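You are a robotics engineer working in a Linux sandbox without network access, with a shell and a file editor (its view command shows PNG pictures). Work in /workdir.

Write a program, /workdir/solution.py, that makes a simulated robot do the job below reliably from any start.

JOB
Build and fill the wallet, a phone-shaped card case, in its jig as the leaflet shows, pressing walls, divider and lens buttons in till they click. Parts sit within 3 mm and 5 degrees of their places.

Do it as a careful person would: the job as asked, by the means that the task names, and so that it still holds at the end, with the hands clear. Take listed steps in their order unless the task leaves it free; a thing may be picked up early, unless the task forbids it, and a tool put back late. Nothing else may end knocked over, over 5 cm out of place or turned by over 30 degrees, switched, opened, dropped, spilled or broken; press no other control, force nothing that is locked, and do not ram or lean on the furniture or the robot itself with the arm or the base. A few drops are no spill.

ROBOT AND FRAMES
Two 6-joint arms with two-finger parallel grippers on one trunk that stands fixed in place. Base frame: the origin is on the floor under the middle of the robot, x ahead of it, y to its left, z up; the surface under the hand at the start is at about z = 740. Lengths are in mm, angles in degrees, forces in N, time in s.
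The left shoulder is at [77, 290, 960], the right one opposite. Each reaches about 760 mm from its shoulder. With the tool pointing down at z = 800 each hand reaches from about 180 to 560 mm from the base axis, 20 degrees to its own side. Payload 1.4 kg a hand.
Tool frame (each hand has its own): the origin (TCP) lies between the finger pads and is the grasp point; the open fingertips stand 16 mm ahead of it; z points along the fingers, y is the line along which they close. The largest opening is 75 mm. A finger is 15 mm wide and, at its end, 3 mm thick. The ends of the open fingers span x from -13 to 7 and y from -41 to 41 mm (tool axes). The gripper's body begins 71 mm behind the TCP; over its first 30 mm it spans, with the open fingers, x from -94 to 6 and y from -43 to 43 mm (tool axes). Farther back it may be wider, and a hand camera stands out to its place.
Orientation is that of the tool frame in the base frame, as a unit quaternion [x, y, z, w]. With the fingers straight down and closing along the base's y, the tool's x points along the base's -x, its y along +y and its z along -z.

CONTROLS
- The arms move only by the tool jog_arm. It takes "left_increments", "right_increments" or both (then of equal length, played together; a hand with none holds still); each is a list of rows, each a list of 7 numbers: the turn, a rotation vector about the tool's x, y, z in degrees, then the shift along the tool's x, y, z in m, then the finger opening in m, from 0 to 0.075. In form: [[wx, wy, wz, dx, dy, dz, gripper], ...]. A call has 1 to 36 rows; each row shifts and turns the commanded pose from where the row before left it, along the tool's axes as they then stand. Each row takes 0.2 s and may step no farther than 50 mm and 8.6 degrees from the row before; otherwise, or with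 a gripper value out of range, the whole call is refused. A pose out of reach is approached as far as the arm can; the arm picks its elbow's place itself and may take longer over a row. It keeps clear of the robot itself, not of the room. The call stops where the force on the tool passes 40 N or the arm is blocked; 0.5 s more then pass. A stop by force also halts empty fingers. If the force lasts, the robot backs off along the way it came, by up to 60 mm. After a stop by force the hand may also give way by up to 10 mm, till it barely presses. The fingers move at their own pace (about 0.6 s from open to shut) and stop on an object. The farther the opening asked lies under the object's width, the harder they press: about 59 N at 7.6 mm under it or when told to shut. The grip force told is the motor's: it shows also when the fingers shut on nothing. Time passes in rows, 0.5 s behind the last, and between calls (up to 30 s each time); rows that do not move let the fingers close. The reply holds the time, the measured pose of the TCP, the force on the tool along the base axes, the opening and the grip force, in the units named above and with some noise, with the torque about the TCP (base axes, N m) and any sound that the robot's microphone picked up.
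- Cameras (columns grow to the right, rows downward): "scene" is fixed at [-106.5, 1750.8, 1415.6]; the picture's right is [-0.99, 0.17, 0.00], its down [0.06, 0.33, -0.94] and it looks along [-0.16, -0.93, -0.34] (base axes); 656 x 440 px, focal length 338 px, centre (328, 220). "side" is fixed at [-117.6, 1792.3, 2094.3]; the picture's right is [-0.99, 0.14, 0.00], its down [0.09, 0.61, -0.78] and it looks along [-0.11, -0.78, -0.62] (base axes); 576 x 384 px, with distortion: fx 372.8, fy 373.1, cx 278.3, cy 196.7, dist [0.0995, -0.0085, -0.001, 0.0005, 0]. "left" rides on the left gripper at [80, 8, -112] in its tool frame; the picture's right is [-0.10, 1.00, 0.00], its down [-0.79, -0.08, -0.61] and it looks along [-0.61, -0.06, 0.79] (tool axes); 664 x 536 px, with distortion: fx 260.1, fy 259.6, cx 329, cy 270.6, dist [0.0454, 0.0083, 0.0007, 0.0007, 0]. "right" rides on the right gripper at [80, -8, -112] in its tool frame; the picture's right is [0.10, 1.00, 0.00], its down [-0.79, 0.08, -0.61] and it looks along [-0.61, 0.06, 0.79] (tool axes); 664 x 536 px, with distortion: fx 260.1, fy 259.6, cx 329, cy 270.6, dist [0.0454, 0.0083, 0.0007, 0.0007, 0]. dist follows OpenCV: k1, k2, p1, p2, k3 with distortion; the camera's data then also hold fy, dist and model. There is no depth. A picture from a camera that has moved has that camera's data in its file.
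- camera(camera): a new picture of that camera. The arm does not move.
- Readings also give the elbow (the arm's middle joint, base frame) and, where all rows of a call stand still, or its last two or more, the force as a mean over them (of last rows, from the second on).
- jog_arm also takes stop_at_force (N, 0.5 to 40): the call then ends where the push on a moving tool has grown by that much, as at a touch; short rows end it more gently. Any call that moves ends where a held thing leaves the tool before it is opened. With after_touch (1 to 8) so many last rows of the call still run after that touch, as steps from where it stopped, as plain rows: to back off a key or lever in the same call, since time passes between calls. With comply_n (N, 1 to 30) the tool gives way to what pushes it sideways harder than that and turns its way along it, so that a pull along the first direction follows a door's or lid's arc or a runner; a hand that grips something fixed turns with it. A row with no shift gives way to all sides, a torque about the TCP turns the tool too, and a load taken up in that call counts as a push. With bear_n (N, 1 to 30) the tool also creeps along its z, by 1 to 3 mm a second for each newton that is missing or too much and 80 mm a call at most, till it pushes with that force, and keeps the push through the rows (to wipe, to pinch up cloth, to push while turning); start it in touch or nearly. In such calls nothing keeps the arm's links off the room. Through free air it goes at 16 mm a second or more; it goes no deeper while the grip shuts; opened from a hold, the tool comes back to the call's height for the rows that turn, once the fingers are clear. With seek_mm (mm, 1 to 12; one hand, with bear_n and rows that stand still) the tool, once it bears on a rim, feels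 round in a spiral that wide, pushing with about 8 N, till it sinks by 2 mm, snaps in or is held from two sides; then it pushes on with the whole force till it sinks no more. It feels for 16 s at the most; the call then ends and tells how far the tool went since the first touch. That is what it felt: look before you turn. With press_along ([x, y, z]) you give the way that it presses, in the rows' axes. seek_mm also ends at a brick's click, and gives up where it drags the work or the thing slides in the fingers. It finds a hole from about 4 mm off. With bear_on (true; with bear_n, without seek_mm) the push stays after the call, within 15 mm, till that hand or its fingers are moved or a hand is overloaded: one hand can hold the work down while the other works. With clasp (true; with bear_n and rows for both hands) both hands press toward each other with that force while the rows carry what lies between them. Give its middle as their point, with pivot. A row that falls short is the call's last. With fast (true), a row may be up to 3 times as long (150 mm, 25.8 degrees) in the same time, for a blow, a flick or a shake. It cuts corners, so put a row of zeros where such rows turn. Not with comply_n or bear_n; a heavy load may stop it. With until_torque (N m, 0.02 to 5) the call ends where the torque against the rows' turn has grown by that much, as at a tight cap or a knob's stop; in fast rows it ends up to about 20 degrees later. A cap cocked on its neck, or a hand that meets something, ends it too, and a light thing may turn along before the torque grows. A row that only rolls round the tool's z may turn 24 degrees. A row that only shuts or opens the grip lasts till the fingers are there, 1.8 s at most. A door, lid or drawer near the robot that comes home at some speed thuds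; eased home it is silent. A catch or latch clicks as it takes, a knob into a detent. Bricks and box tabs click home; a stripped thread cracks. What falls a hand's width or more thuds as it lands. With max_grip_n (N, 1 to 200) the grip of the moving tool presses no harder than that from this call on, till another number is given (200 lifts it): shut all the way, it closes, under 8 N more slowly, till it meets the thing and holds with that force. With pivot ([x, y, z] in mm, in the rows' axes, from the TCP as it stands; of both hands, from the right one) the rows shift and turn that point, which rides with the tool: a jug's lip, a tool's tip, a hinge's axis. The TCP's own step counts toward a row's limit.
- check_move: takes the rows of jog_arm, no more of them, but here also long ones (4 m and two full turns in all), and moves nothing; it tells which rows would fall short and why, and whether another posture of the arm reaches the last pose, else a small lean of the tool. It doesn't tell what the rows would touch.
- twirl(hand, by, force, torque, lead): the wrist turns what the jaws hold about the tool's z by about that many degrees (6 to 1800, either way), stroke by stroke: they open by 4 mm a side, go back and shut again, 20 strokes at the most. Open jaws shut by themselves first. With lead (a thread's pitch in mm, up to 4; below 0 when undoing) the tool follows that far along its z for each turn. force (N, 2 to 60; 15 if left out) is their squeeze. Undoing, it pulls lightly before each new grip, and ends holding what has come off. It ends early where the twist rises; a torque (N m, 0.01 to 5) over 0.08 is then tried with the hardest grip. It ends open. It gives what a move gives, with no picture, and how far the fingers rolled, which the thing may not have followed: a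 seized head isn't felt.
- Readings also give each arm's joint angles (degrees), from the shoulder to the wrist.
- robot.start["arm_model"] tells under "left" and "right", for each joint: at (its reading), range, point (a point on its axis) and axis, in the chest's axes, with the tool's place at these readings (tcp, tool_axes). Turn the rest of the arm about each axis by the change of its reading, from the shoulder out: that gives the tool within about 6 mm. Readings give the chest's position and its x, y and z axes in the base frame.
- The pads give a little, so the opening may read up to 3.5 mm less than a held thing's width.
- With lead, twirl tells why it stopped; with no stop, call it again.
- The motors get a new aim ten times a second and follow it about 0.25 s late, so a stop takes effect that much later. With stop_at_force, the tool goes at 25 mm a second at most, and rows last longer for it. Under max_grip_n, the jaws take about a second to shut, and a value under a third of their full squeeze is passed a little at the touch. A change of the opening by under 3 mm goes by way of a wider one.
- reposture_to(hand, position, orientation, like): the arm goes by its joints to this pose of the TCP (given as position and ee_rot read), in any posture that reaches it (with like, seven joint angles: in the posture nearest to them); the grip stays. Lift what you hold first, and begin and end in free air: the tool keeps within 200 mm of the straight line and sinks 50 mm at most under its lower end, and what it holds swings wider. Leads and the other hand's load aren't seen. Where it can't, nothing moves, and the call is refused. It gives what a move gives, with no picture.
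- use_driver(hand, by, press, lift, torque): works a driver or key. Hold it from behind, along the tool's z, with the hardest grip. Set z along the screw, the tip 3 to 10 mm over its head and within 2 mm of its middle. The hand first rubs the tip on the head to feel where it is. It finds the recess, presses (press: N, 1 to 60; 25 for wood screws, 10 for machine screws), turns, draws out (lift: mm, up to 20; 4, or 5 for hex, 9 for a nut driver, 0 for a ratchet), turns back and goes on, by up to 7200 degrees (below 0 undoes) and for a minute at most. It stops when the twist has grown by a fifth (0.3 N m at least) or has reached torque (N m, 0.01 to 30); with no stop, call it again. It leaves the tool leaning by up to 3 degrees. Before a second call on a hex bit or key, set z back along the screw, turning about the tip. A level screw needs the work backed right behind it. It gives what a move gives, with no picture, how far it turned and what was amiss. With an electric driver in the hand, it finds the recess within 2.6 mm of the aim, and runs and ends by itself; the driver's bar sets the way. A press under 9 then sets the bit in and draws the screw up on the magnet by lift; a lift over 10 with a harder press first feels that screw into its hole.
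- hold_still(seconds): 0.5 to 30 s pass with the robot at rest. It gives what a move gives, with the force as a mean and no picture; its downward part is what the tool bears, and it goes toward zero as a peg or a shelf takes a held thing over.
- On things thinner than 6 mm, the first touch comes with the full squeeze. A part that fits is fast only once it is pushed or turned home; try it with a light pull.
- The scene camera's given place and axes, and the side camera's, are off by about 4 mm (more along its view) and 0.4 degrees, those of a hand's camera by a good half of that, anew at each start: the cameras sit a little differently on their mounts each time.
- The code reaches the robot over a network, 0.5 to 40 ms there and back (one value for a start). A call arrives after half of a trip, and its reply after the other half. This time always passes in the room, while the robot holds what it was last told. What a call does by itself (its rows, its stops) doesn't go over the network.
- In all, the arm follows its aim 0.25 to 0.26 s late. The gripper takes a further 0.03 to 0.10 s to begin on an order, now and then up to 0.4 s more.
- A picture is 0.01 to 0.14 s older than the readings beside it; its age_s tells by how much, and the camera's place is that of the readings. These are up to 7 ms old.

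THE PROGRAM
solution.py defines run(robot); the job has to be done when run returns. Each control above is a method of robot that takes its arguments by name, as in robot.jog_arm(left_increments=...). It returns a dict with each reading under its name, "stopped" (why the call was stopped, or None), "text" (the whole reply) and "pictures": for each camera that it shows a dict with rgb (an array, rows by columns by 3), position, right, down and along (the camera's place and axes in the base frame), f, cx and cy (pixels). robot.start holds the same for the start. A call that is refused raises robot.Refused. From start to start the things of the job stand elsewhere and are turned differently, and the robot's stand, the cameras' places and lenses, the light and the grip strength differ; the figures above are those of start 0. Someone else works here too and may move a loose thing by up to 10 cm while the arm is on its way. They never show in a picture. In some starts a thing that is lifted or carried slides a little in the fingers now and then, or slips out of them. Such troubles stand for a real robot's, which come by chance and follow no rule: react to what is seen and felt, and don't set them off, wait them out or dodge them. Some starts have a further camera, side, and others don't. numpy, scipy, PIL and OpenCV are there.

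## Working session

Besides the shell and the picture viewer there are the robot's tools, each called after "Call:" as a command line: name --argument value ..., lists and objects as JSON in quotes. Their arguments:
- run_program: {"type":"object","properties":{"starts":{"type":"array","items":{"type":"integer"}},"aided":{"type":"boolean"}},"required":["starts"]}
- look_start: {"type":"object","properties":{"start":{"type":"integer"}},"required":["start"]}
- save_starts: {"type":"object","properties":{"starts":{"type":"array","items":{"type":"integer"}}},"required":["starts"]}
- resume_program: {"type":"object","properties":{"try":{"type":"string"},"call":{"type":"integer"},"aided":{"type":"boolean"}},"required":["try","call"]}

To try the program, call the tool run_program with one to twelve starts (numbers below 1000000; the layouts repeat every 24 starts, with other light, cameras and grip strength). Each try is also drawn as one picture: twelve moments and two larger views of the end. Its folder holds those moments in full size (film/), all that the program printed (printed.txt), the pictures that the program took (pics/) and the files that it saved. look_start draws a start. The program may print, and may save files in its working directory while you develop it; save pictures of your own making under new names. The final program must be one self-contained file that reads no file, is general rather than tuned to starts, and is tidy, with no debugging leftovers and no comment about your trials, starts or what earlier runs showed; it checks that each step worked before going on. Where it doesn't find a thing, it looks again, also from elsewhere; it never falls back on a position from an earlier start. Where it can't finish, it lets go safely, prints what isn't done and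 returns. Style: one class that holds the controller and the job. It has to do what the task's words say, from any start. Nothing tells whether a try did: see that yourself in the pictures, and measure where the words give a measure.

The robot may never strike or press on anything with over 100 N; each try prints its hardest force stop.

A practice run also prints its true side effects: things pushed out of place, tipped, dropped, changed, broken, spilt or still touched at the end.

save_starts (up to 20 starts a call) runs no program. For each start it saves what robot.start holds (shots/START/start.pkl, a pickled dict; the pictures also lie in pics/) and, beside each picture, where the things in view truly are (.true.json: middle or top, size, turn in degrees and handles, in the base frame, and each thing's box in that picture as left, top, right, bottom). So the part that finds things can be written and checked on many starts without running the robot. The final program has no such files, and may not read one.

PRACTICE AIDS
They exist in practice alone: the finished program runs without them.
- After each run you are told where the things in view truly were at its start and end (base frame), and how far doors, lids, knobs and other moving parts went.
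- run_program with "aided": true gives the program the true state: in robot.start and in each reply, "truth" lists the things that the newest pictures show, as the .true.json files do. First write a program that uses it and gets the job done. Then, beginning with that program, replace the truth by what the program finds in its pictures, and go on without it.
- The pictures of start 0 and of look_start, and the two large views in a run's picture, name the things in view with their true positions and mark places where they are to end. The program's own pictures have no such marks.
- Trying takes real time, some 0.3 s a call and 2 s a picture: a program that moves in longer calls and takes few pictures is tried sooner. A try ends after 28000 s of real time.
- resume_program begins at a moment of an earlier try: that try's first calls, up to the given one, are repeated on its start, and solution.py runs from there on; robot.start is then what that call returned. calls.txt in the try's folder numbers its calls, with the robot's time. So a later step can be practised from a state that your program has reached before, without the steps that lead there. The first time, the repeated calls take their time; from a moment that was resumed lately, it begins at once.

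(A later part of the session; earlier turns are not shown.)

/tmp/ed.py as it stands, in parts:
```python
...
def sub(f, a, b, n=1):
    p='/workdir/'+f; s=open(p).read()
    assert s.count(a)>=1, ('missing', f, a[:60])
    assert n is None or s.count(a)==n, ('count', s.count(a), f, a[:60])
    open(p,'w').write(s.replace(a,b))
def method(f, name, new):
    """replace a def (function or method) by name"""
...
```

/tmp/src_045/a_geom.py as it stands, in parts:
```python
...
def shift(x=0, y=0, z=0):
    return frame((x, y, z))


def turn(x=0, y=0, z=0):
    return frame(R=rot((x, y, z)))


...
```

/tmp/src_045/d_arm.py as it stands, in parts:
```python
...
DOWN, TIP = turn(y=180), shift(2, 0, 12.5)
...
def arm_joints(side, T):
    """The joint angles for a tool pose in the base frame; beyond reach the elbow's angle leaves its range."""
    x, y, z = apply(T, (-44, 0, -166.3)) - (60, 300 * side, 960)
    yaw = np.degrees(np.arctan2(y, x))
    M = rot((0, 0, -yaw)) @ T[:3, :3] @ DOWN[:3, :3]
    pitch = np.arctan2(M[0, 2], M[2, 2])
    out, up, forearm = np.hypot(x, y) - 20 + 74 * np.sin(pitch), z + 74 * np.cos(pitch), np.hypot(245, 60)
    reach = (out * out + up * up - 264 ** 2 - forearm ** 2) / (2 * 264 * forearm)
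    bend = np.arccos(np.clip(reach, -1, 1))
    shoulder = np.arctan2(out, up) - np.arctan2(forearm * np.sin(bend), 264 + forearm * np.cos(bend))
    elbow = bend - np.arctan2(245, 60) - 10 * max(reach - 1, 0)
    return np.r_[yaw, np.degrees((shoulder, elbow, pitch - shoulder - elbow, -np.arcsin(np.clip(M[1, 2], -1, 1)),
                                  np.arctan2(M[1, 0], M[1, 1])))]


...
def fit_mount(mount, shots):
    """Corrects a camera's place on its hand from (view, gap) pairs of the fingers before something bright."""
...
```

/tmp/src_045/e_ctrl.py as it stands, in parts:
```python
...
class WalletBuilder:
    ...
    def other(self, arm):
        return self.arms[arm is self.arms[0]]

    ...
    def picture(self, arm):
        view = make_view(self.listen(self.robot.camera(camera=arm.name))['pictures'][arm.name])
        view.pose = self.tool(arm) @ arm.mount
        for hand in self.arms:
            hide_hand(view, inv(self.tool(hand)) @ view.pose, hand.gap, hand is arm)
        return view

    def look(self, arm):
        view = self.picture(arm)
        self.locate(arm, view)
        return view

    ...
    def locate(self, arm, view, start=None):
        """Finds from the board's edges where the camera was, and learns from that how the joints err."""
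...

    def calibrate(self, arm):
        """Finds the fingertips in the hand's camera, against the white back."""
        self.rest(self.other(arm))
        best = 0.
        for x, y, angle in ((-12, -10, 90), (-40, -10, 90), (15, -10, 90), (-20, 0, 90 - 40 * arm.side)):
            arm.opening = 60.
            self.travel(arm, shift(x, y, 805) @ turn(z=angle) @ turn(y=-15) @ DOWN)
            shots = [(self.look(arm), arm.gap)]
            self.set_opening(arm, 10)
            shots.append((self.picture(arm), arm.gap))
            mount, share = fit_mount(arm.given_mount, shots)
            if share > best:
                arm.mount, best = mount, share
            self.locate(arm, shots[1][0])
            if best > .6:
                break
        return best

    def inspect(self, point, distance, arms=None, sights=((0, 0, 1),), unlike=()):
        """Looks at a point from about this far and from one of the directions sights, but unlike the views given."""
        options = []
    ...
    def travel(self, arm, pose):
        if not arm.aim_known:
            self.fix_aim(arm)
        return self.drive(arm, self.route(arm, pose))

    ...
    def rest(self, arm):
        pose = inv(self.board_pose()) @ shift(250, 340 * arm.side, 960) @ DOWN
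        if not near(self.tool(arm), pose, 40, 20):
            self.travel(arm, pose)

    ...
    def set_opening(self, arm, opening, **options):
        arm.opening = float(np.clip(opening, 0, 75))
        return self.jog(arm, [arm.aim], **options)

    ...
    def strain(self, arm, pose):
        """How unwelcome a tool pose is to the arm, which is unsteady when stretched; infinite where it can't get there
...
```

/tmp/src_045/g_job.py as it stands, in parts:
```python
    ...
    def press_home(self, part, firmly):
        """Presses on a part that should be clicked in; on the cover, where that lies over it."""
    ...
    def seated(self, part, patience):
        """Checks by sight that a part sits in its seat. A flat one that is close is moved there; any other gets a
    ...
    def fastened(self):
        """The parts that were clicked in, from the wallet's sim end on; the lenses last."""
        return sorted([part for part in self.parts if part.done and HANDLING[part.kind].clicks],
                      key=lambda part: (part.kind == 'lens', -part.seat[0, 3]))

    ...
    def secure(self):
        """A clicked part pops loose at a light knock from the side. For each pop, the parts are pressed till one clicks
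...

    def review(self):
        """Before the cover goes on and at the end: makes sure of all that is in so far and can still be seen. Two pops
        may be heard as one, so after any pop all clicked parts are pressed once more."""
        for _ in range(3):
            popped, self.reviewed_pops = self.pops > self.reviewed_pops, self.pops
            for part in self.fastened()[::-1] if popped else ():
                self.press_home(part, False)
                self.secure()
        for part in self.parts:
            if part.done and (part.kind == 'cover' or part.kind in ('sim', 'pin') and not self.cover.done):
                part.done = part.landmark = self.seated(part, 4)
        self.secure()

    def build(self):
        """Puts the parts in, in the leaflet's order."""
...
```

```bash
cd /workdir; cat src/f_find.py src/f_plan.py src/d_grasp.py
```

```text
    # ------------------------------------------------------------ finding the parts

    def identify(self, part, pose, views):
        """The best fit of a part about a pose, over the ways that it may be rolled or turned there. One that was
        upset may stand on its head; taken for upright, it would seem sunk into the ground."""
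        centre, others = shift(*(part.shape.lo + part.shape.hi) / 2), self.things(part)
        freedom = {'strip': (0, .4), 'lens': (0, 0)}.get(part.kind, (.6, .4))

        def fitted(seed):
            fit = fit_shape(part.shape, seed, views, others, (6, 4, 3, 2, 1.5, 1.2, 1.2),
                            stiffness(seed, (4, 4, 3), (8, 8 if part.kind == 'lens' else 5, 5)))
            sunk = part.upset * max(0, -.8 - self.room(apply(fit.pose, part.shape.points), others))
            fit.worth = fit.share * fit.count ** .25 * np.exp(-(sunk / 2) ** 2) * (.9 if lean(fit.pose) > 135 else 1)
            return fit

        rolls = {'strip': (0, -30, 30, -90, 90) + (180,) * part.upset, 'lens': (0, -30, 30)}.get(part.kind, (0,))
        seeds = [pose @ centre @ turn(x=roll) @ inv(centre) for roll in rolls]
        seeds += [resting(part.shape, seed, others, freedom) for seed in seeds] + [part.pose] * (part.pose is not None)
        best = max(map(fitted, seeds), key=lambda fit: fit.worth)
        if best.share < .55 and part.kind != 'lens':
            seeds = [nudge(best.pose @ centre, np.r_[aside * pose[:2, 1], 0, 0, 0, angle]) @ inv(centre)
                     for aside, angle in itertools.product((-4, 0, 4), (-20, -10, 0, 10, 20))]
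            best = max([best] + [fitted(resting(part.shape, seed, others, freedom)) for seed in seeds], key=lambda fit: fit.worth)
        rested = resting(part.shape, best.pose, others, (0, .1) if part.kind == 'strip' else (.1, .1))
        fit = fit_shape(part.shape, rested, views, others, (2, 1.5, 1.2), stiffness(np.eye(4), (2, 2, .05), (.2, .2, 3)))
        if fit.share > best.share - .1 or 0 < (rested @ centre - best.pose @ centre)[2, 3] < 3.5:
            best.pose = fit.pose
        return best

    def find(self, part, views, x=(-440, 440), y=(TABLE_EDGE, 230), tries=4):
        """The best fit of a part to what the views show in a region; its merit tells how sure that is."""
        views = trusted(views)
        if not views:
            return Record(merit=0.)
        comparisons = [compare(view, self.things(part), self.scenery) for view in views]
        attitudes = {'lens': ((0, 1), (55, .9), (100, .6), (180, .35)), 'end': ((0, 1), (180, .8))}.get(part.kind, ((0, 1),))
        places = sorted([(score * likely, pose) for roll, likely in attitudes for score, pose in
                         search_shape(part.shape, turn(x=roll), comparisons, x, y, (747, 754, 761))], key=lambda place: -place[0])
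        centre, best, tried = (part.shape.lo + part.shape.hi) / 2, Record(merit=0.), []
        taken = [middle(other) for other in self.things(part)[2:] if other.kind == part.kind == 'lens'] + part.not_at
        for score, pose in places:
            spot = apply(pose, centre)
            if len(tried) == tries or 1.2 * score < best.merit:
                break
            if any(norm((spot - other)[:2]) < 11 for other in taken) or any(near(pose, other, 8, 30) for other in tried):
                continue
            tried.append(pose)
            showing = [view for view in views if shows(view, project(view, spot))]
            fit = self.identify(part, pose, sorted(showing, key=lambda view: norm(view.pose[:3, 3] - spot))[:3])
            fit.score, fit.merit = score, score * min(1.2, fit.share / .7) ** 2
            best = max(best, fit, key=lambda f: f.merit)
        return best

    def survey(self):
        """Views of the whole table from above."""
        if not self.overview:
            self.overview = [self.inspect(np.array((x * side, y, 750.)), 280)
                             for side in (-1, 1) for x, y in ((90, -105), (280, -105), (280, 75), (90, 75))]
        return self.overview

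    def take_stock(self):
        """Finds the leaflet and the parts that lie about, the large ones first; doubtful ones from close up."""
        views = trusted(self.survey())
        pose = search_leaflet([compare(view, self.things(), []) for view in views])
        self.scenery = [] if pose is None else [Record(shape=leaflet_shape(), pose=pose)]
        for part in sorted(self.parts, key=lambda part: (part.kind != 'end', -part.shape.hi[0])):
            if part.pose is None:
                fit = self.find(part, views)
                part.pose, part.merit = fit.pose if fit.merit > .05 else None, fit.merit
        for part in self.parts:
            if not part.done and part.merit < (.05 if part.kind == 'lens' else .4):
                self.examine(part)

    def lose(self, part):
        """Forgets where a part is."""
        part.last_place = part.last_place if part.pose is None else middle(part)
        part.pose, part.upset, self.overview = None, True, []
        part.on_stand = part.landmark = part.examined = part.done = False

    def search(self, part):
        """Looks for a part round the place where it was last known, then all over the table."""
        fit, place, part.last_place = Record(merit=0.), part.last_place, None
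        if place is not None:
            views = [self.inspect(np.r_[place[:2] + (x, 0), 750], 260) for x in (-60, 60)]
            fit = self.find(part, views, place[0] + (-170, 170), np.maximum(place[1] + (-170, 170), TABLE_EDGE))
        if fit.merit < .45:
            fit = max(fit, self.find(part, self.survey()), key=lambda f: f.merit)
        part.pose, part.merit = fit.pose if fit.merit > .05 else None, fit.merit

    def close_ups(self, place, distance=180):
        """Two views of a place from different sides; from farther off where too little of the board shows."""
        views = []
        for farther in (1, 1, 1.25, 1.5):
            if len(trusted(views)) < 2:
                views.append(self.inspect(place, distance * farther, unlike=[view for view in views if view]))
        return trusted(views)

    def examine(self, part):
        """Makes sure of a loose part's pose from two sides, close up."""
        for attempt in range(9):
            if part.on_stand or part.examined:
                return True
            part.not_at = part.not_at if attempt % 4 else []
            if part.pose is None:
                self.search(part)
            if part.pose is None:
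                self.overview, part.not_at = [], []
                self.find_board(self.arms[attempt % 2])
                continue
            place, reach = middle(part), np.array((-1, 1)) * (norm(part.shape.hi - part.shape.lo) / 2 + 30)
            fit = self.find(part, self.close_ups(place), place[0] + reach, place[1] + reach)
            agrees = fit.merit > 0 and fit.share > .6 and norm(misplaced(part, fit.pose)[:3]) < 5
            merit, part.merit = max(fit.merit, agrees * part.merit * .8), 0
            if merit > (.14 if part.kind == 'lens' else .3):
                part.pose, part.examined, part.not_at = fit.pose, True, []
            else:
                if not part.not_at:
                    self.lose(part)
                part.pose, part.not_at = None, part.not_at + [place]
        return part.examined

    def confirm(self, part, view):
        """Checks in a new view that a part is where it was, and refines that."""
        free = ((2, 2, .1), (.2, .2, 3)) if part.on_stand else ((2, 2, .2), (.7, .7, 2))
        fit = self.refit(part, [view], stiffness(frame(R=part.pose[:3, :3] if part.on_stand else np.eye(3)), *free))
        if fit.share < .28:
            self.lose(part)
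            return False
        part.pose = fit.pose
        return True

    # ------------------------------------------------------------ choosing how to take a part

    def loose(self, but):
        return [part for part in self.things(but)[2:] if not (part.on_stand or part.done)]

    def crowding(self, part, pose, width, spares, swept=None):
        """What it costs that the hand comes down to this pose, the best opening for it, and the loose parts that are
        in the way of the hand or of the points swept."""
        loose, best = self.loose(part), (np.inf, width + spares[-1], [])
        fixed = [thing for thing in self.things(part) + self.scenery if not any(thing is other for other in loose)]
        for spare in spares:
            points = apply(pose, hand_points(min(width + spare, 75)))
            fingers, body = points[:-len(BODY_POINTS)], points[-len(BODY_POINTS):]
            fingers = np.vstack([fingers, fingers + (0, 0, 3), fingers + (0, 0, 8)])
            room = min(self.room(fingers, fixed), self.room(body, fixed) - 8)
            if room > -1.2:
                fingers = fingers if swept is None else np.vstack([fingers, swept])
                blockers = [other for other in loose
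                            if clearance(other.shape, apply(inv(other.pose), np.vstack([fingers, body])), 3).min() < 2.5]
                cost = 4 * max(0, 1 - room / 2) ** 2 + 12 * len(blockers) + (spares[0] - spare) / 4 + spare / 2 * (room < 0)
                best = min(best, (cost, min(width + spare, 75), blockers), key=lambda choice: choice[0])
        return best

    def swept(self, part, pose):
        """Points in the space that a part needs to rise from a pose."""
        points = apply(pose, part.shape.points)
        inner = (points + points.mean(0)) / 2
        return np.vstack([p + (0, 0, z) for p in (points, inner, (points + inner) / 2) for z in (3, 7, 12)])

    def takings(self, part, arm, grasp):
        """The poses in which the arm could take the part with this grasp, cheapest first."""
        found = []
        for spin, (twist, cost, wider) in itertools.product(spins(part), twists(part)):
            pose = part.pose @ spin @ grasp.grip @ twist @ grasp.hand
            cost += awkward(pose)
            if cost < 6 + min([f[0] for f in found], default=20):
                found.append((cost + self.strain(arm, pose), pose, grasp.width + wider))
        return sorted([f for f in found if f[0] < np.inf], key=lambda f: f[0])[:4]

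    def puttings(self, part, arm, grasp, goals):
        """The goals at which the arm could put the part with this grasp, cheapest first."""
        found = []
        for goal in (goal @ spin for goal in goals for spin in spins(part)):
            cost = awkward(goal @ inv(grasp.hold))
            if cost < np.inf:
                found.append((cost + self.strain(arm, goal @ inv(grasp.hold)), goal))
        return sorted([f for f in found if f[0] < np.inf], key=lambda f: f[0])[:4]

    def best_taking(self, part, grasp, takings):
        best = Record(cost=np.inf)
        for cost, pose, width in takings:
            if cost < best.cost:
                more, opening, blockers = self.crowding(part, pose, width, (13, 10, 7), self.swept(part, part.pose))
                if cost + more < best.cost:
                    best = Record(cost=cost + more, pose=pose, opening=opening, spare=opening - width, blockers=blockers)
        return best

    def best_putting(self, part, grasp, puttings):
        best, handling = Record(cost=np.inf), HANDLING[part.kind]
        for cost, goal in puttings:
            if cost < best.cost:
                drop = handling.lead + .2 - grasp.grip[2, 3] if handling.flat else 0
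                more, opening, blockers = self.crowding(part, shift(z=drop) @ goal @ inv(grasp.hold), grasp.width,
                                                        (6,) if handling.flat else (9, 5, 3.5), self.swept(part, goal))
                if cost + more < best.cost:
                    best = Record(cost=cost + more, goal=goal, opening=opening, blockers=blockers)
        return best

    def plan(self, part, goals):
        """The best way for one arm to take a part and put it at one of the goals."""
        options = []
        for arm, grasp in itertools.product(self.arms, grasps(part)):
            puttings = self.puttings(part, arm, grasp, goals)
            takings = puttings and self.takings(part, arm, grasp)
            if takings:
                options.append((grasp.cost + takings[0][0] + puttings[0][0], arm, grasp, takings, puttings))
        best = Record(cost=np.inf)
        for least, arm, grasp, takings, puttings in sorted(options, key=lambda option: option[0])[:80]:
            if least < best.cost:
                take, put = self.best_taking(part, grasp, takings), self.best_putting(part, grasp, puttings)
                if grasp.cost + take.cost + put.cost < best.cost:
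                    best = Record(cost=grasp.cost + take.cost + put.cost, arm=arm, grasp=grasp, take=take, put=put, second=None)
        return best

    def meeting(self, arm, first, second):
        """The cost and the pose of the part at which an arm can best pass it from its grasp to the other arm's."""
        hands = [inv(grasp.hold) for grasp in (first, second)]
        giver, taker = (apply(hand, hand_points(grasp.width + 14)) for hand, grasp in zip(hands, (first, second)))
        n = len(BODY_POINTS)
        if apart(giver, taker) < 9 or min(apart(giver[-n:], taker), apart(giver, taker[-n:])) < 24:
            return np.inf, None
        up, across = -unit(hands[0][:3, 2] + hands[1][:3, 2]), unit(hands[1][:3, 2] - hands[0][:3, 2]) * arm.side
        level = frame(R=np.array([np.cross(across, up), across, up])) @ shift(*-(hands[0] @ TIP)[:3, 3])
        options = []
        for x, angle, tilt in itertools.product((350, 420), (-40, -20, 0, 20, 40), (-20, 0, 20)):
            pose = inv(self.board_pose()) @ shift(x, 0, 830) @ turn(y=-tilt) @ turn(z=angle) @ level
            options.append((self.strain(arm, pose @ hands[0]) + self.strain(self.other(arm), pose @ hands[1])
                            + (angle / 40) ** 2 + (tilt / 20) ** 2, pose))
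        return min(options, key=lambda option: option[0])

    def plan_hand_over(self, part, goals):
        """The best way for one arm to take a part and for the other to take it over and put it at one of the goals."""
        best = Record(cost=np.inf)
        for arm in self.arms if part.kind == 'strip' else ():
            lists = []
            for hand, choose, poses in ((arm, self.best_taking, self.takings), (self.other(arm), self.best_putting, self.puttings)):
                found = [(g, poses(part, hand, g, *[goals] * (hand is not arm))) for g in grasps(part)]
                found = sorted([(g, p) for g, p in found if p], key=lambda f: f[0].cost + f[1][0][0])[:30]
                lists.append([(g, choose(part, g, p)) for g, p in found])
            pairs = [(first.cost + take.cost + second.cost + put.cost + 6, first, take, second, put)
                     for (first, take), (second, put) in itertools.product(*lists)]
            for cost, first, take, second, put in sorted(pairs, key=lambda pair: pair[0]):
                if cost + 1 >= best.cost:
                    break
                for spin in spins(part):
                    turned = Record(**{**vars(second), 'grip': spin @ second.grip, 'hold': second.hold @ inv(spin)})
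                    more, pose = self.meeting(arm, first, turned)
                    if cost + more < best.cost:
                        best = Record(cost=cost + more, arm=arm, grasp=first, take=take, second=turned, meeting=pose,
                                      put=Record(**{**vars(put), 'goal': put.goal @ inv(spin)}))
        return best

    def plan_to_seat(self, part):
        way = self.plan(part, [seat_of(part)])
        return way if way.cost < 25 else min(way, self.plan_hand_over(part, [seat_of(part)]), key=lambda w: w.cost)

    def spots(self, part, attitudes):
        """Free, level places near both arms where a part could be set down, some for each of these attitudes."""
        pitch, grid = 3., level_grid((-330, 330), (-240, 130), 3., BOARD_Z)
        ground = heights(grid.reshape(-1, 3), self.things(part) + self.scenery).reshape(grid.shape[:2]).astype(np.float32)
        base = apply(self.board_pose(), grid)
        level = (cv2.morphologyEx(ground, cv2.MORPH_GRADIENT, np.ones((3, 3))) < .5) & (ground < BOARD_Z + .5)
        level &= (base[..., 0] > 215) & ((np.abs(grid[..., 0]) > 100) | (np.abs(grid[..., 1]) > 55))
        free = cv2.distanceTransform(np.pad(level, 1).astype(np.uint8), cv2.DIST_L2, 3)[1:-1, 1:-1] * pitch
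        order = np.argsort(norm(base[..., :2] - (370, 0)).ravel() - 4 * np.minimum(free, 25).ravel())
        order = order[free.ravel()[order] > 8][::3]
        found = []
        for attitude in attitudes:
            pose, taken = frame(R=attitude[:3, :3]) @ shift(*-(part.shape.lo + part.shape.hi) / 2), []
            outline = apply(pose, part.shape.points[::3])[:, :2]
            for place in grid.reshape(-1, 3)[order]:
                i, j = np.clip(((outline + place[:2] - grid[0, 0, :2]) / pitch).round().astype(int), 0, (219, 123)).T
                if free[j, i].min() > 8 and all(norm(place - other) > 90 for other in taken):
                    taken.append(place)
                    found.append(resting(part.shape, shift(*place) @ pose, [self.board], (.5 * (part.kind == 'end'), 0)))
                if len(taken) == 2:
                    break
        return found

    def plan_parking(self, part):
        """The best way to set a part down elsewhere so that it can go on to its seat from there."""
        spots, here, best = self.spots(part, lying(part)), (part.pose, part.on_stand), Record(cost=np.inf)
        for _ in range(10):
            way = self.plan(part, spots)
            if way.cost >= best.cost:
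                break
            spots = [spot for spot in spots if not any(near(spot @ spin, way.put.goal, 60, 10) for spin in spins(part))]
            part.pose, part.on_stand = way.put.goal, False
            onward = self.plan_to_seat(part).cost
            part.pose, part.on_stand = here
            way.cost += min(onward, 60)
            best = min(best, way, key=lambda w: w.cost)
            if onward < 25:
                break
        return best


# ---------------------------------------------------------------- grasps

SAFE_Z = 795.
SEARCH = ((0, 0), (0, 0), (0, -1), (0, 0), (1.2, 0), (-1.2, 0), (0, 1), (2, 0), (-2, 0), (0, 0), (1, -1.5), (-1, 1.5))

# For each kind of part: the grip in N; how high over its seat it first meets the rim; the push that takes it in;
# how well it is lined up (mm along and across, degrees); and how well it must sit in the end (mm, degrees).
HANDLING = {kind: Record(grip=grip, lead=lead, push=push, aim=np.array(aim), fit=fit,
                         clicks=kind in ('strip', 'end', 'lens'), flat=kind in ('pin', 'sim', 'card'))
            for kind, grip, lead, push, aim, fit in (
                ('insert', 30, 2.6, 2.5, (.7, .7, .7), (1.6, 2.5)), ('pin', 18, POCKET + 2.5, 0, (.45, .35, 1.5), (1.6, 8)),
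                ('sim', 18, POCKET + 2.5, 0, (.45, .35, 1), (1.6, 5)), ('strip', 50, 2.4, 3, (.8, .7, .5), (2.2, 3.5)),
                ('end', 50, 2.4, 3, (.8, .7, .8), (2.2, 3.5)), ('card', 20, 10.5, 0, (1, 1, 1), (2.2, 3.5)),
                ('cover', 50, LIP + .5, 1, (.6, .6, .4), (1.7, 2.5)), ('lens', 35, 4, 3, (.7, .7, 10), (2.2, 4.5)))}


def spins(part):
    """The turns that leave a part as it was."""
    return [turn(z=angle) for angle in range(0, 360, {'strip': 180, 'lens': 15}.get(part.kind, 360))]


def lying(part):
    """The attitudes in which a part may be set down. A lens is righted by stages: turned far enough off its head it
    falls on its side, and it also rests askew on the rims of its head and its peg."""
    rolls = (0, 90) if part.kind == 'strip' else (0,)
    if part.kind == 'lens' and lean(part.pose) > 35:
        rolls = (105,) if lean(part.pose) > 135 else (0, 48)
    return [turn(z=angle) @ turn(x=roll) for roll in rolls for angle in range(0, 360, 30)]


def pinches(part):
    """Where the fingertips may hold a part, as (grip, width, cost). The grip is a frame at the fingers' ends, with
    y along their closing and z back toward the hand."""
    if part.kind == 'insert':
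        found = [(shift(0, y, 2.8) @ turn(z=90), 36.1, abs(y) / 8) for y in (-16, -8, 0, 8)] + [(shift(-2, 0, 2.8), 58.1, .5)]
    elif part.kind == 'pin':
        found = [(shift(z=.1), 10, 0)]
    elif part.kind == 'sim':
        found = [(shift(z=.1), 15, 0), (shift(z=.1) @ turn(z=90), 25, 4.5)]
    elif part.kind == 'card':
        found = [(shift(x, 0, .1), 54, abs(x) / 8) for x in (-15, 0, 15)]
    elif part.kind == 'cover':
        found = [(shift(56, 0, 5.5) @ turn(z=90), 26, 0), (shift(56, 0, 5.5), 54, 1)]
    elif part.kind == 'lens':
        found = [(shift(z=5) @ turn(x=180) if lean(part.pose) > 135 else shift(z=2), 16.9, 0)]
    else:
        half, (inner, top) = part.shape.hi[0], SHELF if 'grey' in part.name else (WALL / 2, part.shape.hi[2])
        found = [(shift(x, (inner - WALL / 2) / 2, z), inner + WALL / 2, (x / 14) ** 2 + z / 2)
                 for x in np.arange(-40, 41, 8) if abs(x) < half - 12 for z in (2.2, top / 2 + .1)]
        if part.kind == 'strip':
            found += [(shift(x, 0, top / 2) @ turn(x=90) @ shift(z=.7 - WALL / 2), top, abs(x) / 30)
                      for x in ((-48, -14, 14, 48) if half > 50 else (-24, -18, 18, 24))]
    both_ways = part.kind not in ('strip', 'lens')
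    return [(grip @ turn(z=flip), width, cost) for grip, width, cost in found
            for flip in (0, 180) if not flip or both_ways or abs(grip[2, 2]) < .5]


def leaning(tilt):
    """The tool's pose in a grip; tilt leans the hand toward its camera. The fingers' lowest corner is level with the grip."""
    x, sin, cos = (PAD - 3) * np.tanh(tilt / 12), np.sin(np.radians(tilt)), np.cos(np.radians(tilt))
    return shift(z=3 * cos + PAD * abs(sin) - x * sin) @ turn(y=-tilt) @ DOWN @ shift(-x, 0, 3 - FINGER_END)


def grasps(part):
    """All ways to hold a part; hold is its pose in the tool's frame."""
    tilts = np.r_[-120, -105, np.arange(-90, 91, 7.5), 105, 120] if part.kind == 'lens' else np.arange(-37.5, 46, 7.5)
    return [Record(grip=grip, hand=leaning(tilt), hold=inv(grip @ leaning(tilt)), width=width, cost=cost)
            for grip, width, cost in pinches(part) for tilt in tilts]


def twists(part):
    """How far the fingers may be askew on a loose part, which then turns to fit them; the cost of that, and how much
    wider it makes the part."""
    turns = [(0, 0)]
    if part.kind in ('strip', 'end') and not part.done:
        turns += [(-12, 0), (12, 0), (-24, 0), (24, 0), (0, -15), (0, 15), (-15, -15), (-15, 15), (15, -15), (15, 15)]
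    if part.kind == 'lens':
        turns += [(-11, 0), (11, 0)]
    return [(shift(z=2) @ turn(x=roll) @ turn(z=yaw) @ shift(z=-2), (roll / (5 if part.kind == 'lens' else 10)) ** 2 + (yaw / 6) ** 2,
             abs(roll) / 10 + abs(yaw) / 4) for roll, yaw in turns]


def awkward(pose):
    """How unwelcome a tool pose's lean is."""
    tilt, roll = np.degrees(np.arcsin(np.clip((-pose[2, 0], pose[2, 1]), -1, 1)))
    return np.inf if pose[2, 2] > -.55 else (tilt / 20) ** 2 + (roll / 15) ** 2


def middle(part):
    return apply(part.pose, (part.shape.lo + part.shape.hi) / 2)


def seat_of(part):
    """Where a part belongs, given where the part that bears it truly sits."""
    return part.host.pose @ inv(part.host.seat) @ part.seat if part.host.done else part.seat


def misplaced(part, goal):
    """The nudge, in the goal's axes, from there to the part; a turn that leaves it as it was doesn't count."""
    d = min((offset(inv(goal) @ part.pose @ spin, np.eye(4)) for spin in spins(part)), key=lambda d: abs(d[5]))
    return d * (1, 1, 1, 1, 1, part.kind != 'lens')


def on_rim(part, miss):
    """For each axis of its pocket, how much speaks for a sim or the pin lying on the rim: it is then high, tilted
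    and off the middle."""
    high = miss[2] - (.2 if part.kind == 'pin' else .55)
    return 4 * high + (np.abs(miss[[4, 3]]) - 1.75) / 3 + np.abs(miss[:2]) - .75 + (0, .05 * abs(miss[5]))


def squeeze_past(part):
    """A wall passes those before it with hardly any room. Gives the way outward from them, and how high it then
    still is over its slot."""
    top = WALL_HEIGHT if part.kind == 'end' else DIVIDER_HEIGHT
    return (unit(part.seat[:2, 3]), top - TAB_HEIGHT) if 'wall' in part.name else None


def heights(points, things):
    """The height of the topmost surface at these places."""
    above = np.array((0, 0, 1e6))
    rays = unit(np.c_[points[:, :2], np.full(len(points), BOARD_Z)] - above)
    depth = np.full(len(rays), 1e7)
    for thing in things:
        cast(thing.shape, apply(inv(thing.pose), above), rays @ thing.pose[:3, :3], depth)
    return np.maximum(above[2] + depth * rays[:, 2], TABLE_Z)


def resting(shape, pose, things, freedom=(.5, .5)):
    """The pose let down on the things below it; it may tip about its level x and y by freedom radians."""
    centre, skin = (shape.lo + shape.hi) / 2, shape.points
    skin = np.vstack([skin, skin * (1, 1, 0)]) if shape.hi[2] < 1.2 else skin
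    for _ in range(2):
        points, mid = apply(pose, skin), apply(pose, centre)
        axes = rot((0, 0, np.degrees(np.arctan2(pose[1, 0], pose[0, 0]))))
        x, y, _ = ((points - mid) @ axes).T
        best = linprog((1, 0, 0), -np.c_[np.ones(len(x)), y, -x], points[:, 2] - heights(points, things),
                       bounds=[(None, None)] + [(-f / 2, f / 2) for f in freedom]).x
        pose = nudge(pose @ shift(*centre), np.r_[0, 0, best[0], axes @ np.degrees((*best[1:], 0))]) @ shift(*-centre)
    return pose


def apart(a, b):
    """The least distance between two sets of points."""
    return cdist(a, b).min()
```

```bash
cd /workdir; cp -r src /tmp/src_pre046; cat > /tmp/p1.py <<'EOF'
exec(open('/workdir/dev/ed.py').read())
method('src/g_job.py','review','''
    def review(self):
        """Before the cover goes on and at the end: makes sure of all that is in so far and can still be seen. Two pops
        may be heard as one, so after any pop all clicked parts are pressed once more."""
        if self.pops > self.reviewed_pops:
            for part in self.fastened()[::-1]:
                self.press_home(part, False)
                self.secure()
            self.reviewed_pops = self.pops
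        for part in self.parts:
            if part.done and (part.kind == 'cover' or part.kind in ('sim', 'pin') and not self.cover.done):
                part.done = part.landmark = self.seated(part, 4)
        self.secure()
''')
sub('src/d_arm.py','''    """The joint angles for a tool pose in the base frame; beyond reach the elbow's angle leaves its range."""''',
 '''    """The joint angles for a tool pose in the base frame; beyond reach the elbow is straight."""''')
sub('src/d_arm.py','elbow = bend - np.arctan2(245, 60) - 10 * max(reach - 1, 0)','elbow = bend - np.arctan2(245, 60)')
method('src/e_ctrl.py','calibrate','''
    def calibrate(self, arm):
        """Finds the fingertips in the hand's camera, against the white back."""
        self.rest(self.other(arm))
        poses = [shift(x, -10, 805) @ turn(z=90 - aside * arm.side) @ shift(-back) @ turn(y=-tilt) @ DOWN
                 for tilt, back in ((15, 0), (30, 30), (42, 70)) for aside in (0, 30) for x in (-12, -40, 15)]
        best = 0.
        for pose in [pose for pose in poses if self.strain(arm, pose) < np.inf][:4]:
            arm.opening = 60.
            self.travel(arm, pose)
            shots = [(self.look(arm), arm.gap)]
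            self.set_opening(arm, 10)
            shots.append((self.picture(arm), arm.gap))
            mount, share = fit_mount(arm.given_mount, shots)
            if share > best:
                arm.mount, best = mount, share
            self.locate(arm, shots[1][0])
            if best > .6:
                break
''')
EOF
python3 /tmp/p1.py; cat dev/h.py; cat dev/full.py; cat dev/lib.py; cat /tmp/cfg.py
```

```text
# ================================================================ dev harness
import pickle, time, os, sys, traceback
np.set_printoptions(suppress=True, linewidth=200, precision=2)
LOG = []; FITS = 'fits'; CAP = 600
def log(*a):
    LOG.append(' '.join(str(x) for x in a))
    with open('live.txt', 'a') as f: f.write(LOG[-1] + '\n')
class Proxy:
    def __init__(s, robot):
        s.r = robot; s.start = robot.start; s.Refused = robot.Refused; s.calls = []; s.limit = 9999; s.truth = robot.start.get('truth')
    def __getattr__(s, name):
        def call(**kw):
            if len(s.calls) > s.limit: raise RuntimeError('CAP')
            t = time.time(); r = getattr(s.r, name)(**kw)
            if r.get('truth'): s.truth = r['truth']
            s.calls.append((name, kw, {k: ({c: {a: b for a, b in p.items() if a != 'rgb'} for c, p in v.items()} if k == 'pictures' else v) for k, v in r.items()}, time.time() - t))
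            return r
        return call
def odd(text):
    return [l for l in text.split('\n') if l and not l.startswith(('left_', 'right_', 'clock', 'chest', 'right joints', 'left joints', 'truth'))]
class Dev(WalletBuilder):
    def n(s): return len(s.robot.calls) + getattr(s, 'before', 0)
    def jog(s, arm, aims, **o):
        ok = super().jog(arm, aims, **o)
        log(s.n(), 'jog', arm.name[0], len(aims), o or '', 'tip', (s.tool(arm) @ TIP)[:3, 3], 'F', np.array(s.reply[arm.name + '_force']), 'gap', arm.gap, s.reply[arm.name + '_finger_force'], s.reply['stopped'] or '', *odd(s.reply['text']))
        return ok
    def locate(s, arm, view, *a):
        g = s.tool(arm); super().locate(arm, view, *a)
        log(s.n(), 'look', arm.name[0], 'trust %.2f' % view.trust, 'innov', offset(s.tool(arm) @ TIP, g @ TIP))
    def converge(s, arm, miss, *a):
        n = s.n(); ok = super().converge(arm, miss, *a)
        log('   converge', ok, s.n() - n, '%.2f' % miss())
        return ok
    def refit(s, part, views, *a, **k):
        f = super().refit(part, views, *a, **k)
        log('   refit', part.name, len(views), 'share %.2f n %d' % (f.share, f.count), 'moved', offset(f.pose, part.pose))
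        for v in views: s.draw(v, [f], part.name, part)
        return f
    def find(s, part, views, *a, **k):
        f = super().find(part, views, *a, **k)
        if not f.merit: log('>> find', s.n(), part.name, 'NONE'); return f
        c = apply(f.pose, (part.shape.lo + part.shape.hi) / 2)
        log('>> find', s.n(), part.name, len(views), '%.2f/%.2f' % (f.score, f.share), 'lean %.0f' % lean(f.pose), c.round(), s.near_truth(part, f.pose) or '')
        for v in sorted([v for v in views if v], key=lambda v: norm(v.pose[:3, 3] - c))[:2]: s.draw(v, [f], part.name, part)
        return f
    def lose(s, part): log('>> LOSE', s.n(), part.name); super().lose(part)
    def sight(s, part):
        m = super().sight(part); t = s.near_truth(part, part.seat); log('>> sight', s.n(), m, t or '')
        if part.kind in ('sim', 'pin'):
            vs = [{k: x for k, x in vars(v).items() if k != 'image'} for v in s.last_views]
            pickle.dump((vs, [p is part for p in s.parts].index(True), [p.pose for p in s.parts], s.back.pose, [p.done for p in s.parts], t, m), open('case_%d.pkl' % s.n(), 'wb'))
        s.last_views = None
        return m
    def follow(s, host, views):
        p = host.pose; super().follow(host, views); log('>> follow', s.n(), host.name, misplaced_(host.pose, host.seat))
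    def tuck(s, part, *a): log('>> TUCK', s.n(), a[1]); super().tuck(part, *a)
    def rub(s, part, *a): log('>> RUB', s.n(), part.name, *a); super().rub(part, *a)
    def park(s, part): log('>> PARK', s.n(), part.name); super().park(part)
    def lay_aside(s, arm): log('>> ASIDE', s.n()); super().lay_aside(arm)
    def hand_over(s, way): log('>> HANDOVER', s.n()); r = super().hand_over(way); log('>> handed', s.n(), r and r.name); return r
    def calibrate(s, arm): r = super().calibrate(arm); log('>> calib', s.n(), r, offset(arm.mount, arm.given_mount)); return r
    def near_truth(s, part, pose):
        c = apply(s.board_pose() @ pose, (part.shape.lo + part.shape.hi) / 2)
        ts = [t for t in s.robot.truth or [] if TRUE_NAME(part) in t['name']]
        t = min(ts, key=lambda t: norm(t['centre'] - c), default=None)
        return t and (t['centre'], t['yaw'], t['tilt'])
    def take(s, part, way):
        log('>> TAKE', s.n(), part.name, way.arm.name, 'cost %.1f' % way.cost, 'open %.0f %.0f' % (way.take.opening, way.put.opening), 'grip', way.grasp.grip[:3, 3], 'tilt %.0f' % lean(way.grasp.hand @ DOWN), 'H' if way.second else '')
        ok = super().take(part, way); log('>> took', s.n(), ok, 'gap', way.arm.gap, offset(way.arm.hold @ way.grasp.grip, way.grasp.hold @ way.grasp.grip) if ok else '')
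        return ok
    def measure(s, arm, *a):
        h, part = arm.hold, arm.held; ok = super().measure(arm, *a); log('>> measure', s.n(), ok, *a, 'changed', offset(arm.hold @ arm.grasp.grip, h @ arm.grasp.grip))
        return ok
    def close_ups(s, *a):
        s.last_views = None; v = super().close_ups(*a); s.last_views = v; return v
    def land(s, arm, hold, goal, *a):
        n = s.n(); r = super().land(arm, hold, goal, *a); s.landed = goal if arm.held else None; log('>> land', n, s.n(), 'Fz', s.reply[arm.name + '_force'][2], 'clicks', s.clicks, s.pops, offset(inv(goal) @ s.tool(arm) @ hold, np.eye(4))[:3])
        return r
    def review(s): log('>> REVIEW', s.n()); s.robot.limit = len(s.robot.calls) + CAP; super().review(); s.last_views = None
    def press_home(s, part, *a): log('>> PRESS', s.n(), part.name); super().press_home(part, *a)
    def hover_over(s, arm, goal):
        n = s.n(); ok = super().hover_over(arm, goal); log('>> hover', n, s.n(), ok, misplaced(arm.held, goal)); return ok
    def look(s, arm):
        v = super().look(arm)
        if getattr(s, 'landed', None) is not None and arm.held: log('>>    at', misplaced(arm.held, s.landed))
        s.landed = None
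        return v
    def install(s, part):
        s.last_views = None; s.robot.limit = len(s.robot.calls) + CAP; s.keep('k%d' % [p is part for p in s.parts].index(True)); ok = super().install(part)
        log('>> DONE' if ok else '>> FAILED', s.n(), part.name, s.near_truth(part, part.seat) or '', 'clock', s.reply['clock']); return ok
    def draw(s, view, fits, name, part=None):
        k = 3; c = project(view, apply(fits[0].pose, (fits[0].shape.lo + fits[0].shape.hi) / 2))
        pts = project(view, apply(fits[0].pose, fits[0].shape.points)); w = int(np.clip(np.abs(pts - c).max() + 15, 45, 200)); k = 170 / w
        M = np.array([[k, 0, -(c[0] - w) * k], [0, k, -(c[1] - .8 * w) * k]])
        im = cv2.warpAffine(((view.rgb / 255.) ** .8 * 255).astype(np.uint8), M, (340, 272), flags=cv2.INTER_CUBIC)
        for f in fits:
            e = visible_edges(view, f, [t for t in s.things() if t is not part])
            for p in project(view, apply(f.pose, e.points)) @ M[:, :2].T + M[:, 2]:
                cv2.circle(im, (int(p[0] * 8), int(p[1] * 8)), 5, (255, 0, 0), -1, cv2.LINE_AA, 3)
        cv2.putText(im, '%d %s %.2f' % (s.n(), name, fits[0].share), (3, 14), 0, .45, (255, 255, 0))
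        os.makedirs(FITS, exist_ok=True); cv2.imwrite('%s/%04d_%d.jpg' % (FITS, s.n(), len(LOG)), im[..., ::-1], [1, 93])
    def keep(s, name):
        r = s.robot; s.robot = None
        pickle.dump((s.__dict__, len(r.calls) + getattr(s, 'before', 0)), open(name + '.pkl', 'wb')); s.robot = r
        log('KEEP', name, len(r.calls) + getattr(s, 'before', 0))
    def load(s, path):
        r = s.robot; d, n = pickle.load(open(path, 'rb')); s.__dict__.update(d); s.robot = r; s.before = n
    def true(s, name):
        out = []
        for t in s.robot.truth:
            if name in t['name']: out.append(t)
        return out
def run(robot):
    p = Proxy(robot); t0 = time.time()
    try:
        experiment(p)
    except Exception:
        log(traceback.format_exc()); print(traceback.format_exc()[-300:])
    open('log.txt', 'w').write('\n'.join(LOG) + '\n')
    pickle.dump(({k: ({c: {a: b for a, b in q.items() if a != 'rgb'} for c, q in v.items()} if k == 'pictures' else v) for k, v in p.start.items()}, p.calls), open('calls.pkl', 'wb'))
    print('calls', len(p.calls), 'real %.0f s' % (time.time() - t0), 'in calls %.0f s' % sum(c[3] for c in p.calls))
def resumed(robot, path):
    w = Dev.__new__(Dev); w.robot = robot; w.load('/workdir/runs/' + path + '.pkl'); w.note(robot.start); return w
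def misplaced_(a, b): return offset(inv(b) @ a, np.eye(4))[[0, 1, 5]]
def TRUE_NAME(part): return {'strip': 'divider' if 'div' in part.name else 'long wall', 'lens': 'lens', 'cover': 'cover', 'insert': 'insert', 'pin': 'eject'}.get(part.kind, ' '.join(part.name.split()[:2]).replace(' card', ' travel'))
def experiment(robot):
    if not RESUME: return Dev(robot).work()
    w = resumed(robot, RESUME)
    for part in w.parts[FIRST:LAST]:
        if not w.install(part): log('>> FAILED', part.name); break
import glob,pickle,json,time,os
exec(compile("".join(open(f).read() for f in sorted(glob.glob("/workdir/src/*.py"))),"src","exec"))
exec(open('/workdir/dev/mont.py').read())
np.set_printoptions(suppress=True,linewidth=200,precision=2)
def overlay(view,things,others,k=2,c=None,w=100,gam=.7):
    im=np.array(Image.fromarray(np.clip((view.rgb/255.)**gam*255,0,255).astype(np.uint8)).resize([int(x*k) for x in view.size],Image.LANCZOS))
    for i,t in enumerate(things):
        e=visible_edges(view,t,others)
        for p in (project(view,apply(t.pose,e.points))+.5)*k-.5:
            cv2.circle(im,(int(round(p[0]*8)),int(round(p[1]*8))),5,[(255,0,0),(0,255,0),(0,255,255)][i%3],-1,cv2.LINE_AA,3)
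    im=Image.fromarray(im)
    return im if c is None else im.crop([int(k*x) for x in (c[0]-w,c[1]-w*.75,c[0]+w,c[1]+w*.75)])
class Fake:
    def __init__(s,start): s.start=start; s.pic=None
    def camera(s,camera): return s.pic or s.start
def start_of(n): return pickle.load(open(f'/workdir/shots/{n}/start.pkl','rb'))
def truth_of(n):
    T={}
    for f in glob.glob(f'/workdir/shots/{n}/pics/*.true.json'):
        for t in json.load(open(f))['things']: T[t['name'],tuple(t['centre'])]=t
    return list(T.values())
def load_run(run):
    d=glob.glob(f'/workdir/runs/{run}*')[0]
    S,C=pickle.load(open(d+'/calls.pkl','rb'))
    fs=[f for f in sorted(glob.glob(d+'/pics/*.png'),key=lambda f:int(os.path.basename(f).split('_')[0])) if not os.path.basename(f).startswith('000')]
    class Lazy(dict):
        def __missing__(s,k): return np.array(Image.open(s['file']).convert('RGB'))
    for c in S.get('pictures',{}): S['pictures'][c]=Lazy(S['pictures'][c],file=f'{d}/pics/000_{c}.png')
    cams=[c for c in C if c[0]=='camera']
    for c,f in zip(cams,fs[-len(cams):]):
        h=c[1]['camera']; c[2]['pictures'][h]=Lazy(c[2]['pictures'][h],file=f)
    return d,S,C
class Replay:
    class Refused(Exception): pass
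    def __init__(s,run): s.dir,s.start,s.C=load_run(run); s.i=0; s.stop=10**9
    def __getattr__(s,name):
        def call(**kw):
            if s.i>=min(s.stop,len(s.C)): raise StopIteration
            c=s.C[s.i]; s.i+=1
            assert c[0]==name,(s.i,c[0],name)
            return c[2]
        return call
def revive(d):
    v=Record(**d); v.image=cv2.GaussianBlur(v.rgb.astype(np.float32),(0,0),.6); return v
def shown(run,name): return [revive(d) for d in pickle.load(open(glob.glob(f'/workdir/runs/{run}*')[0]+f'/show_{name}.pkl','rb'))]
def unpack(d):
    d=dict(d); d['rgb']=cv2.imdecode(d.pop('png'),1); d['hidden']=cv2.imdecode(d.pop('hid'),0); return revive(d)
SURVEYS=[0,1,2,4,6,7,8,9,11,12,15,23]
def survey_of(n):
    D=pickle.load(open(glob.glob(f'/workdir/runs/*_start{n}/survey.pkl')[-1],'rb'))
    w=WalletBuilder(Fake(start_of(n))); w.errors[:3]=D['board']
    D['views']=[unpack(v) for v in D['survey']]; D['first']=[unpack(v) for v in D['first']]
    return w,D
def state(path):
    w=WalletBuilder.__new__(WalletBuilder); d,n=pickle.load(open('/workdir/runs/'+path+'.pkl','rb')); w.__dict__.update(d)
    for p, q in zip(w.parts, make_parts(w.back)): p.shape, p.seat, p.merit, p.upset = q.shape, q.seat, getattr(p,'merit',0), getattr(p,'upset',False)
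    return w
def grabbed(run,name,n):
    st,a,kw=pickle.load(open('/tmp/g_%s_%s_%d.pkl'%(run,name,n),'rb')); w=WalletBuilder.__new__(WalletBuilder); w.__dict__.update(st); w.overview=[]
    for p in w.parts: p.upset=getattr(p,'upset',False)
    return w,a,kw
RESUME, FIRST, LAST = None, 0, 14
```

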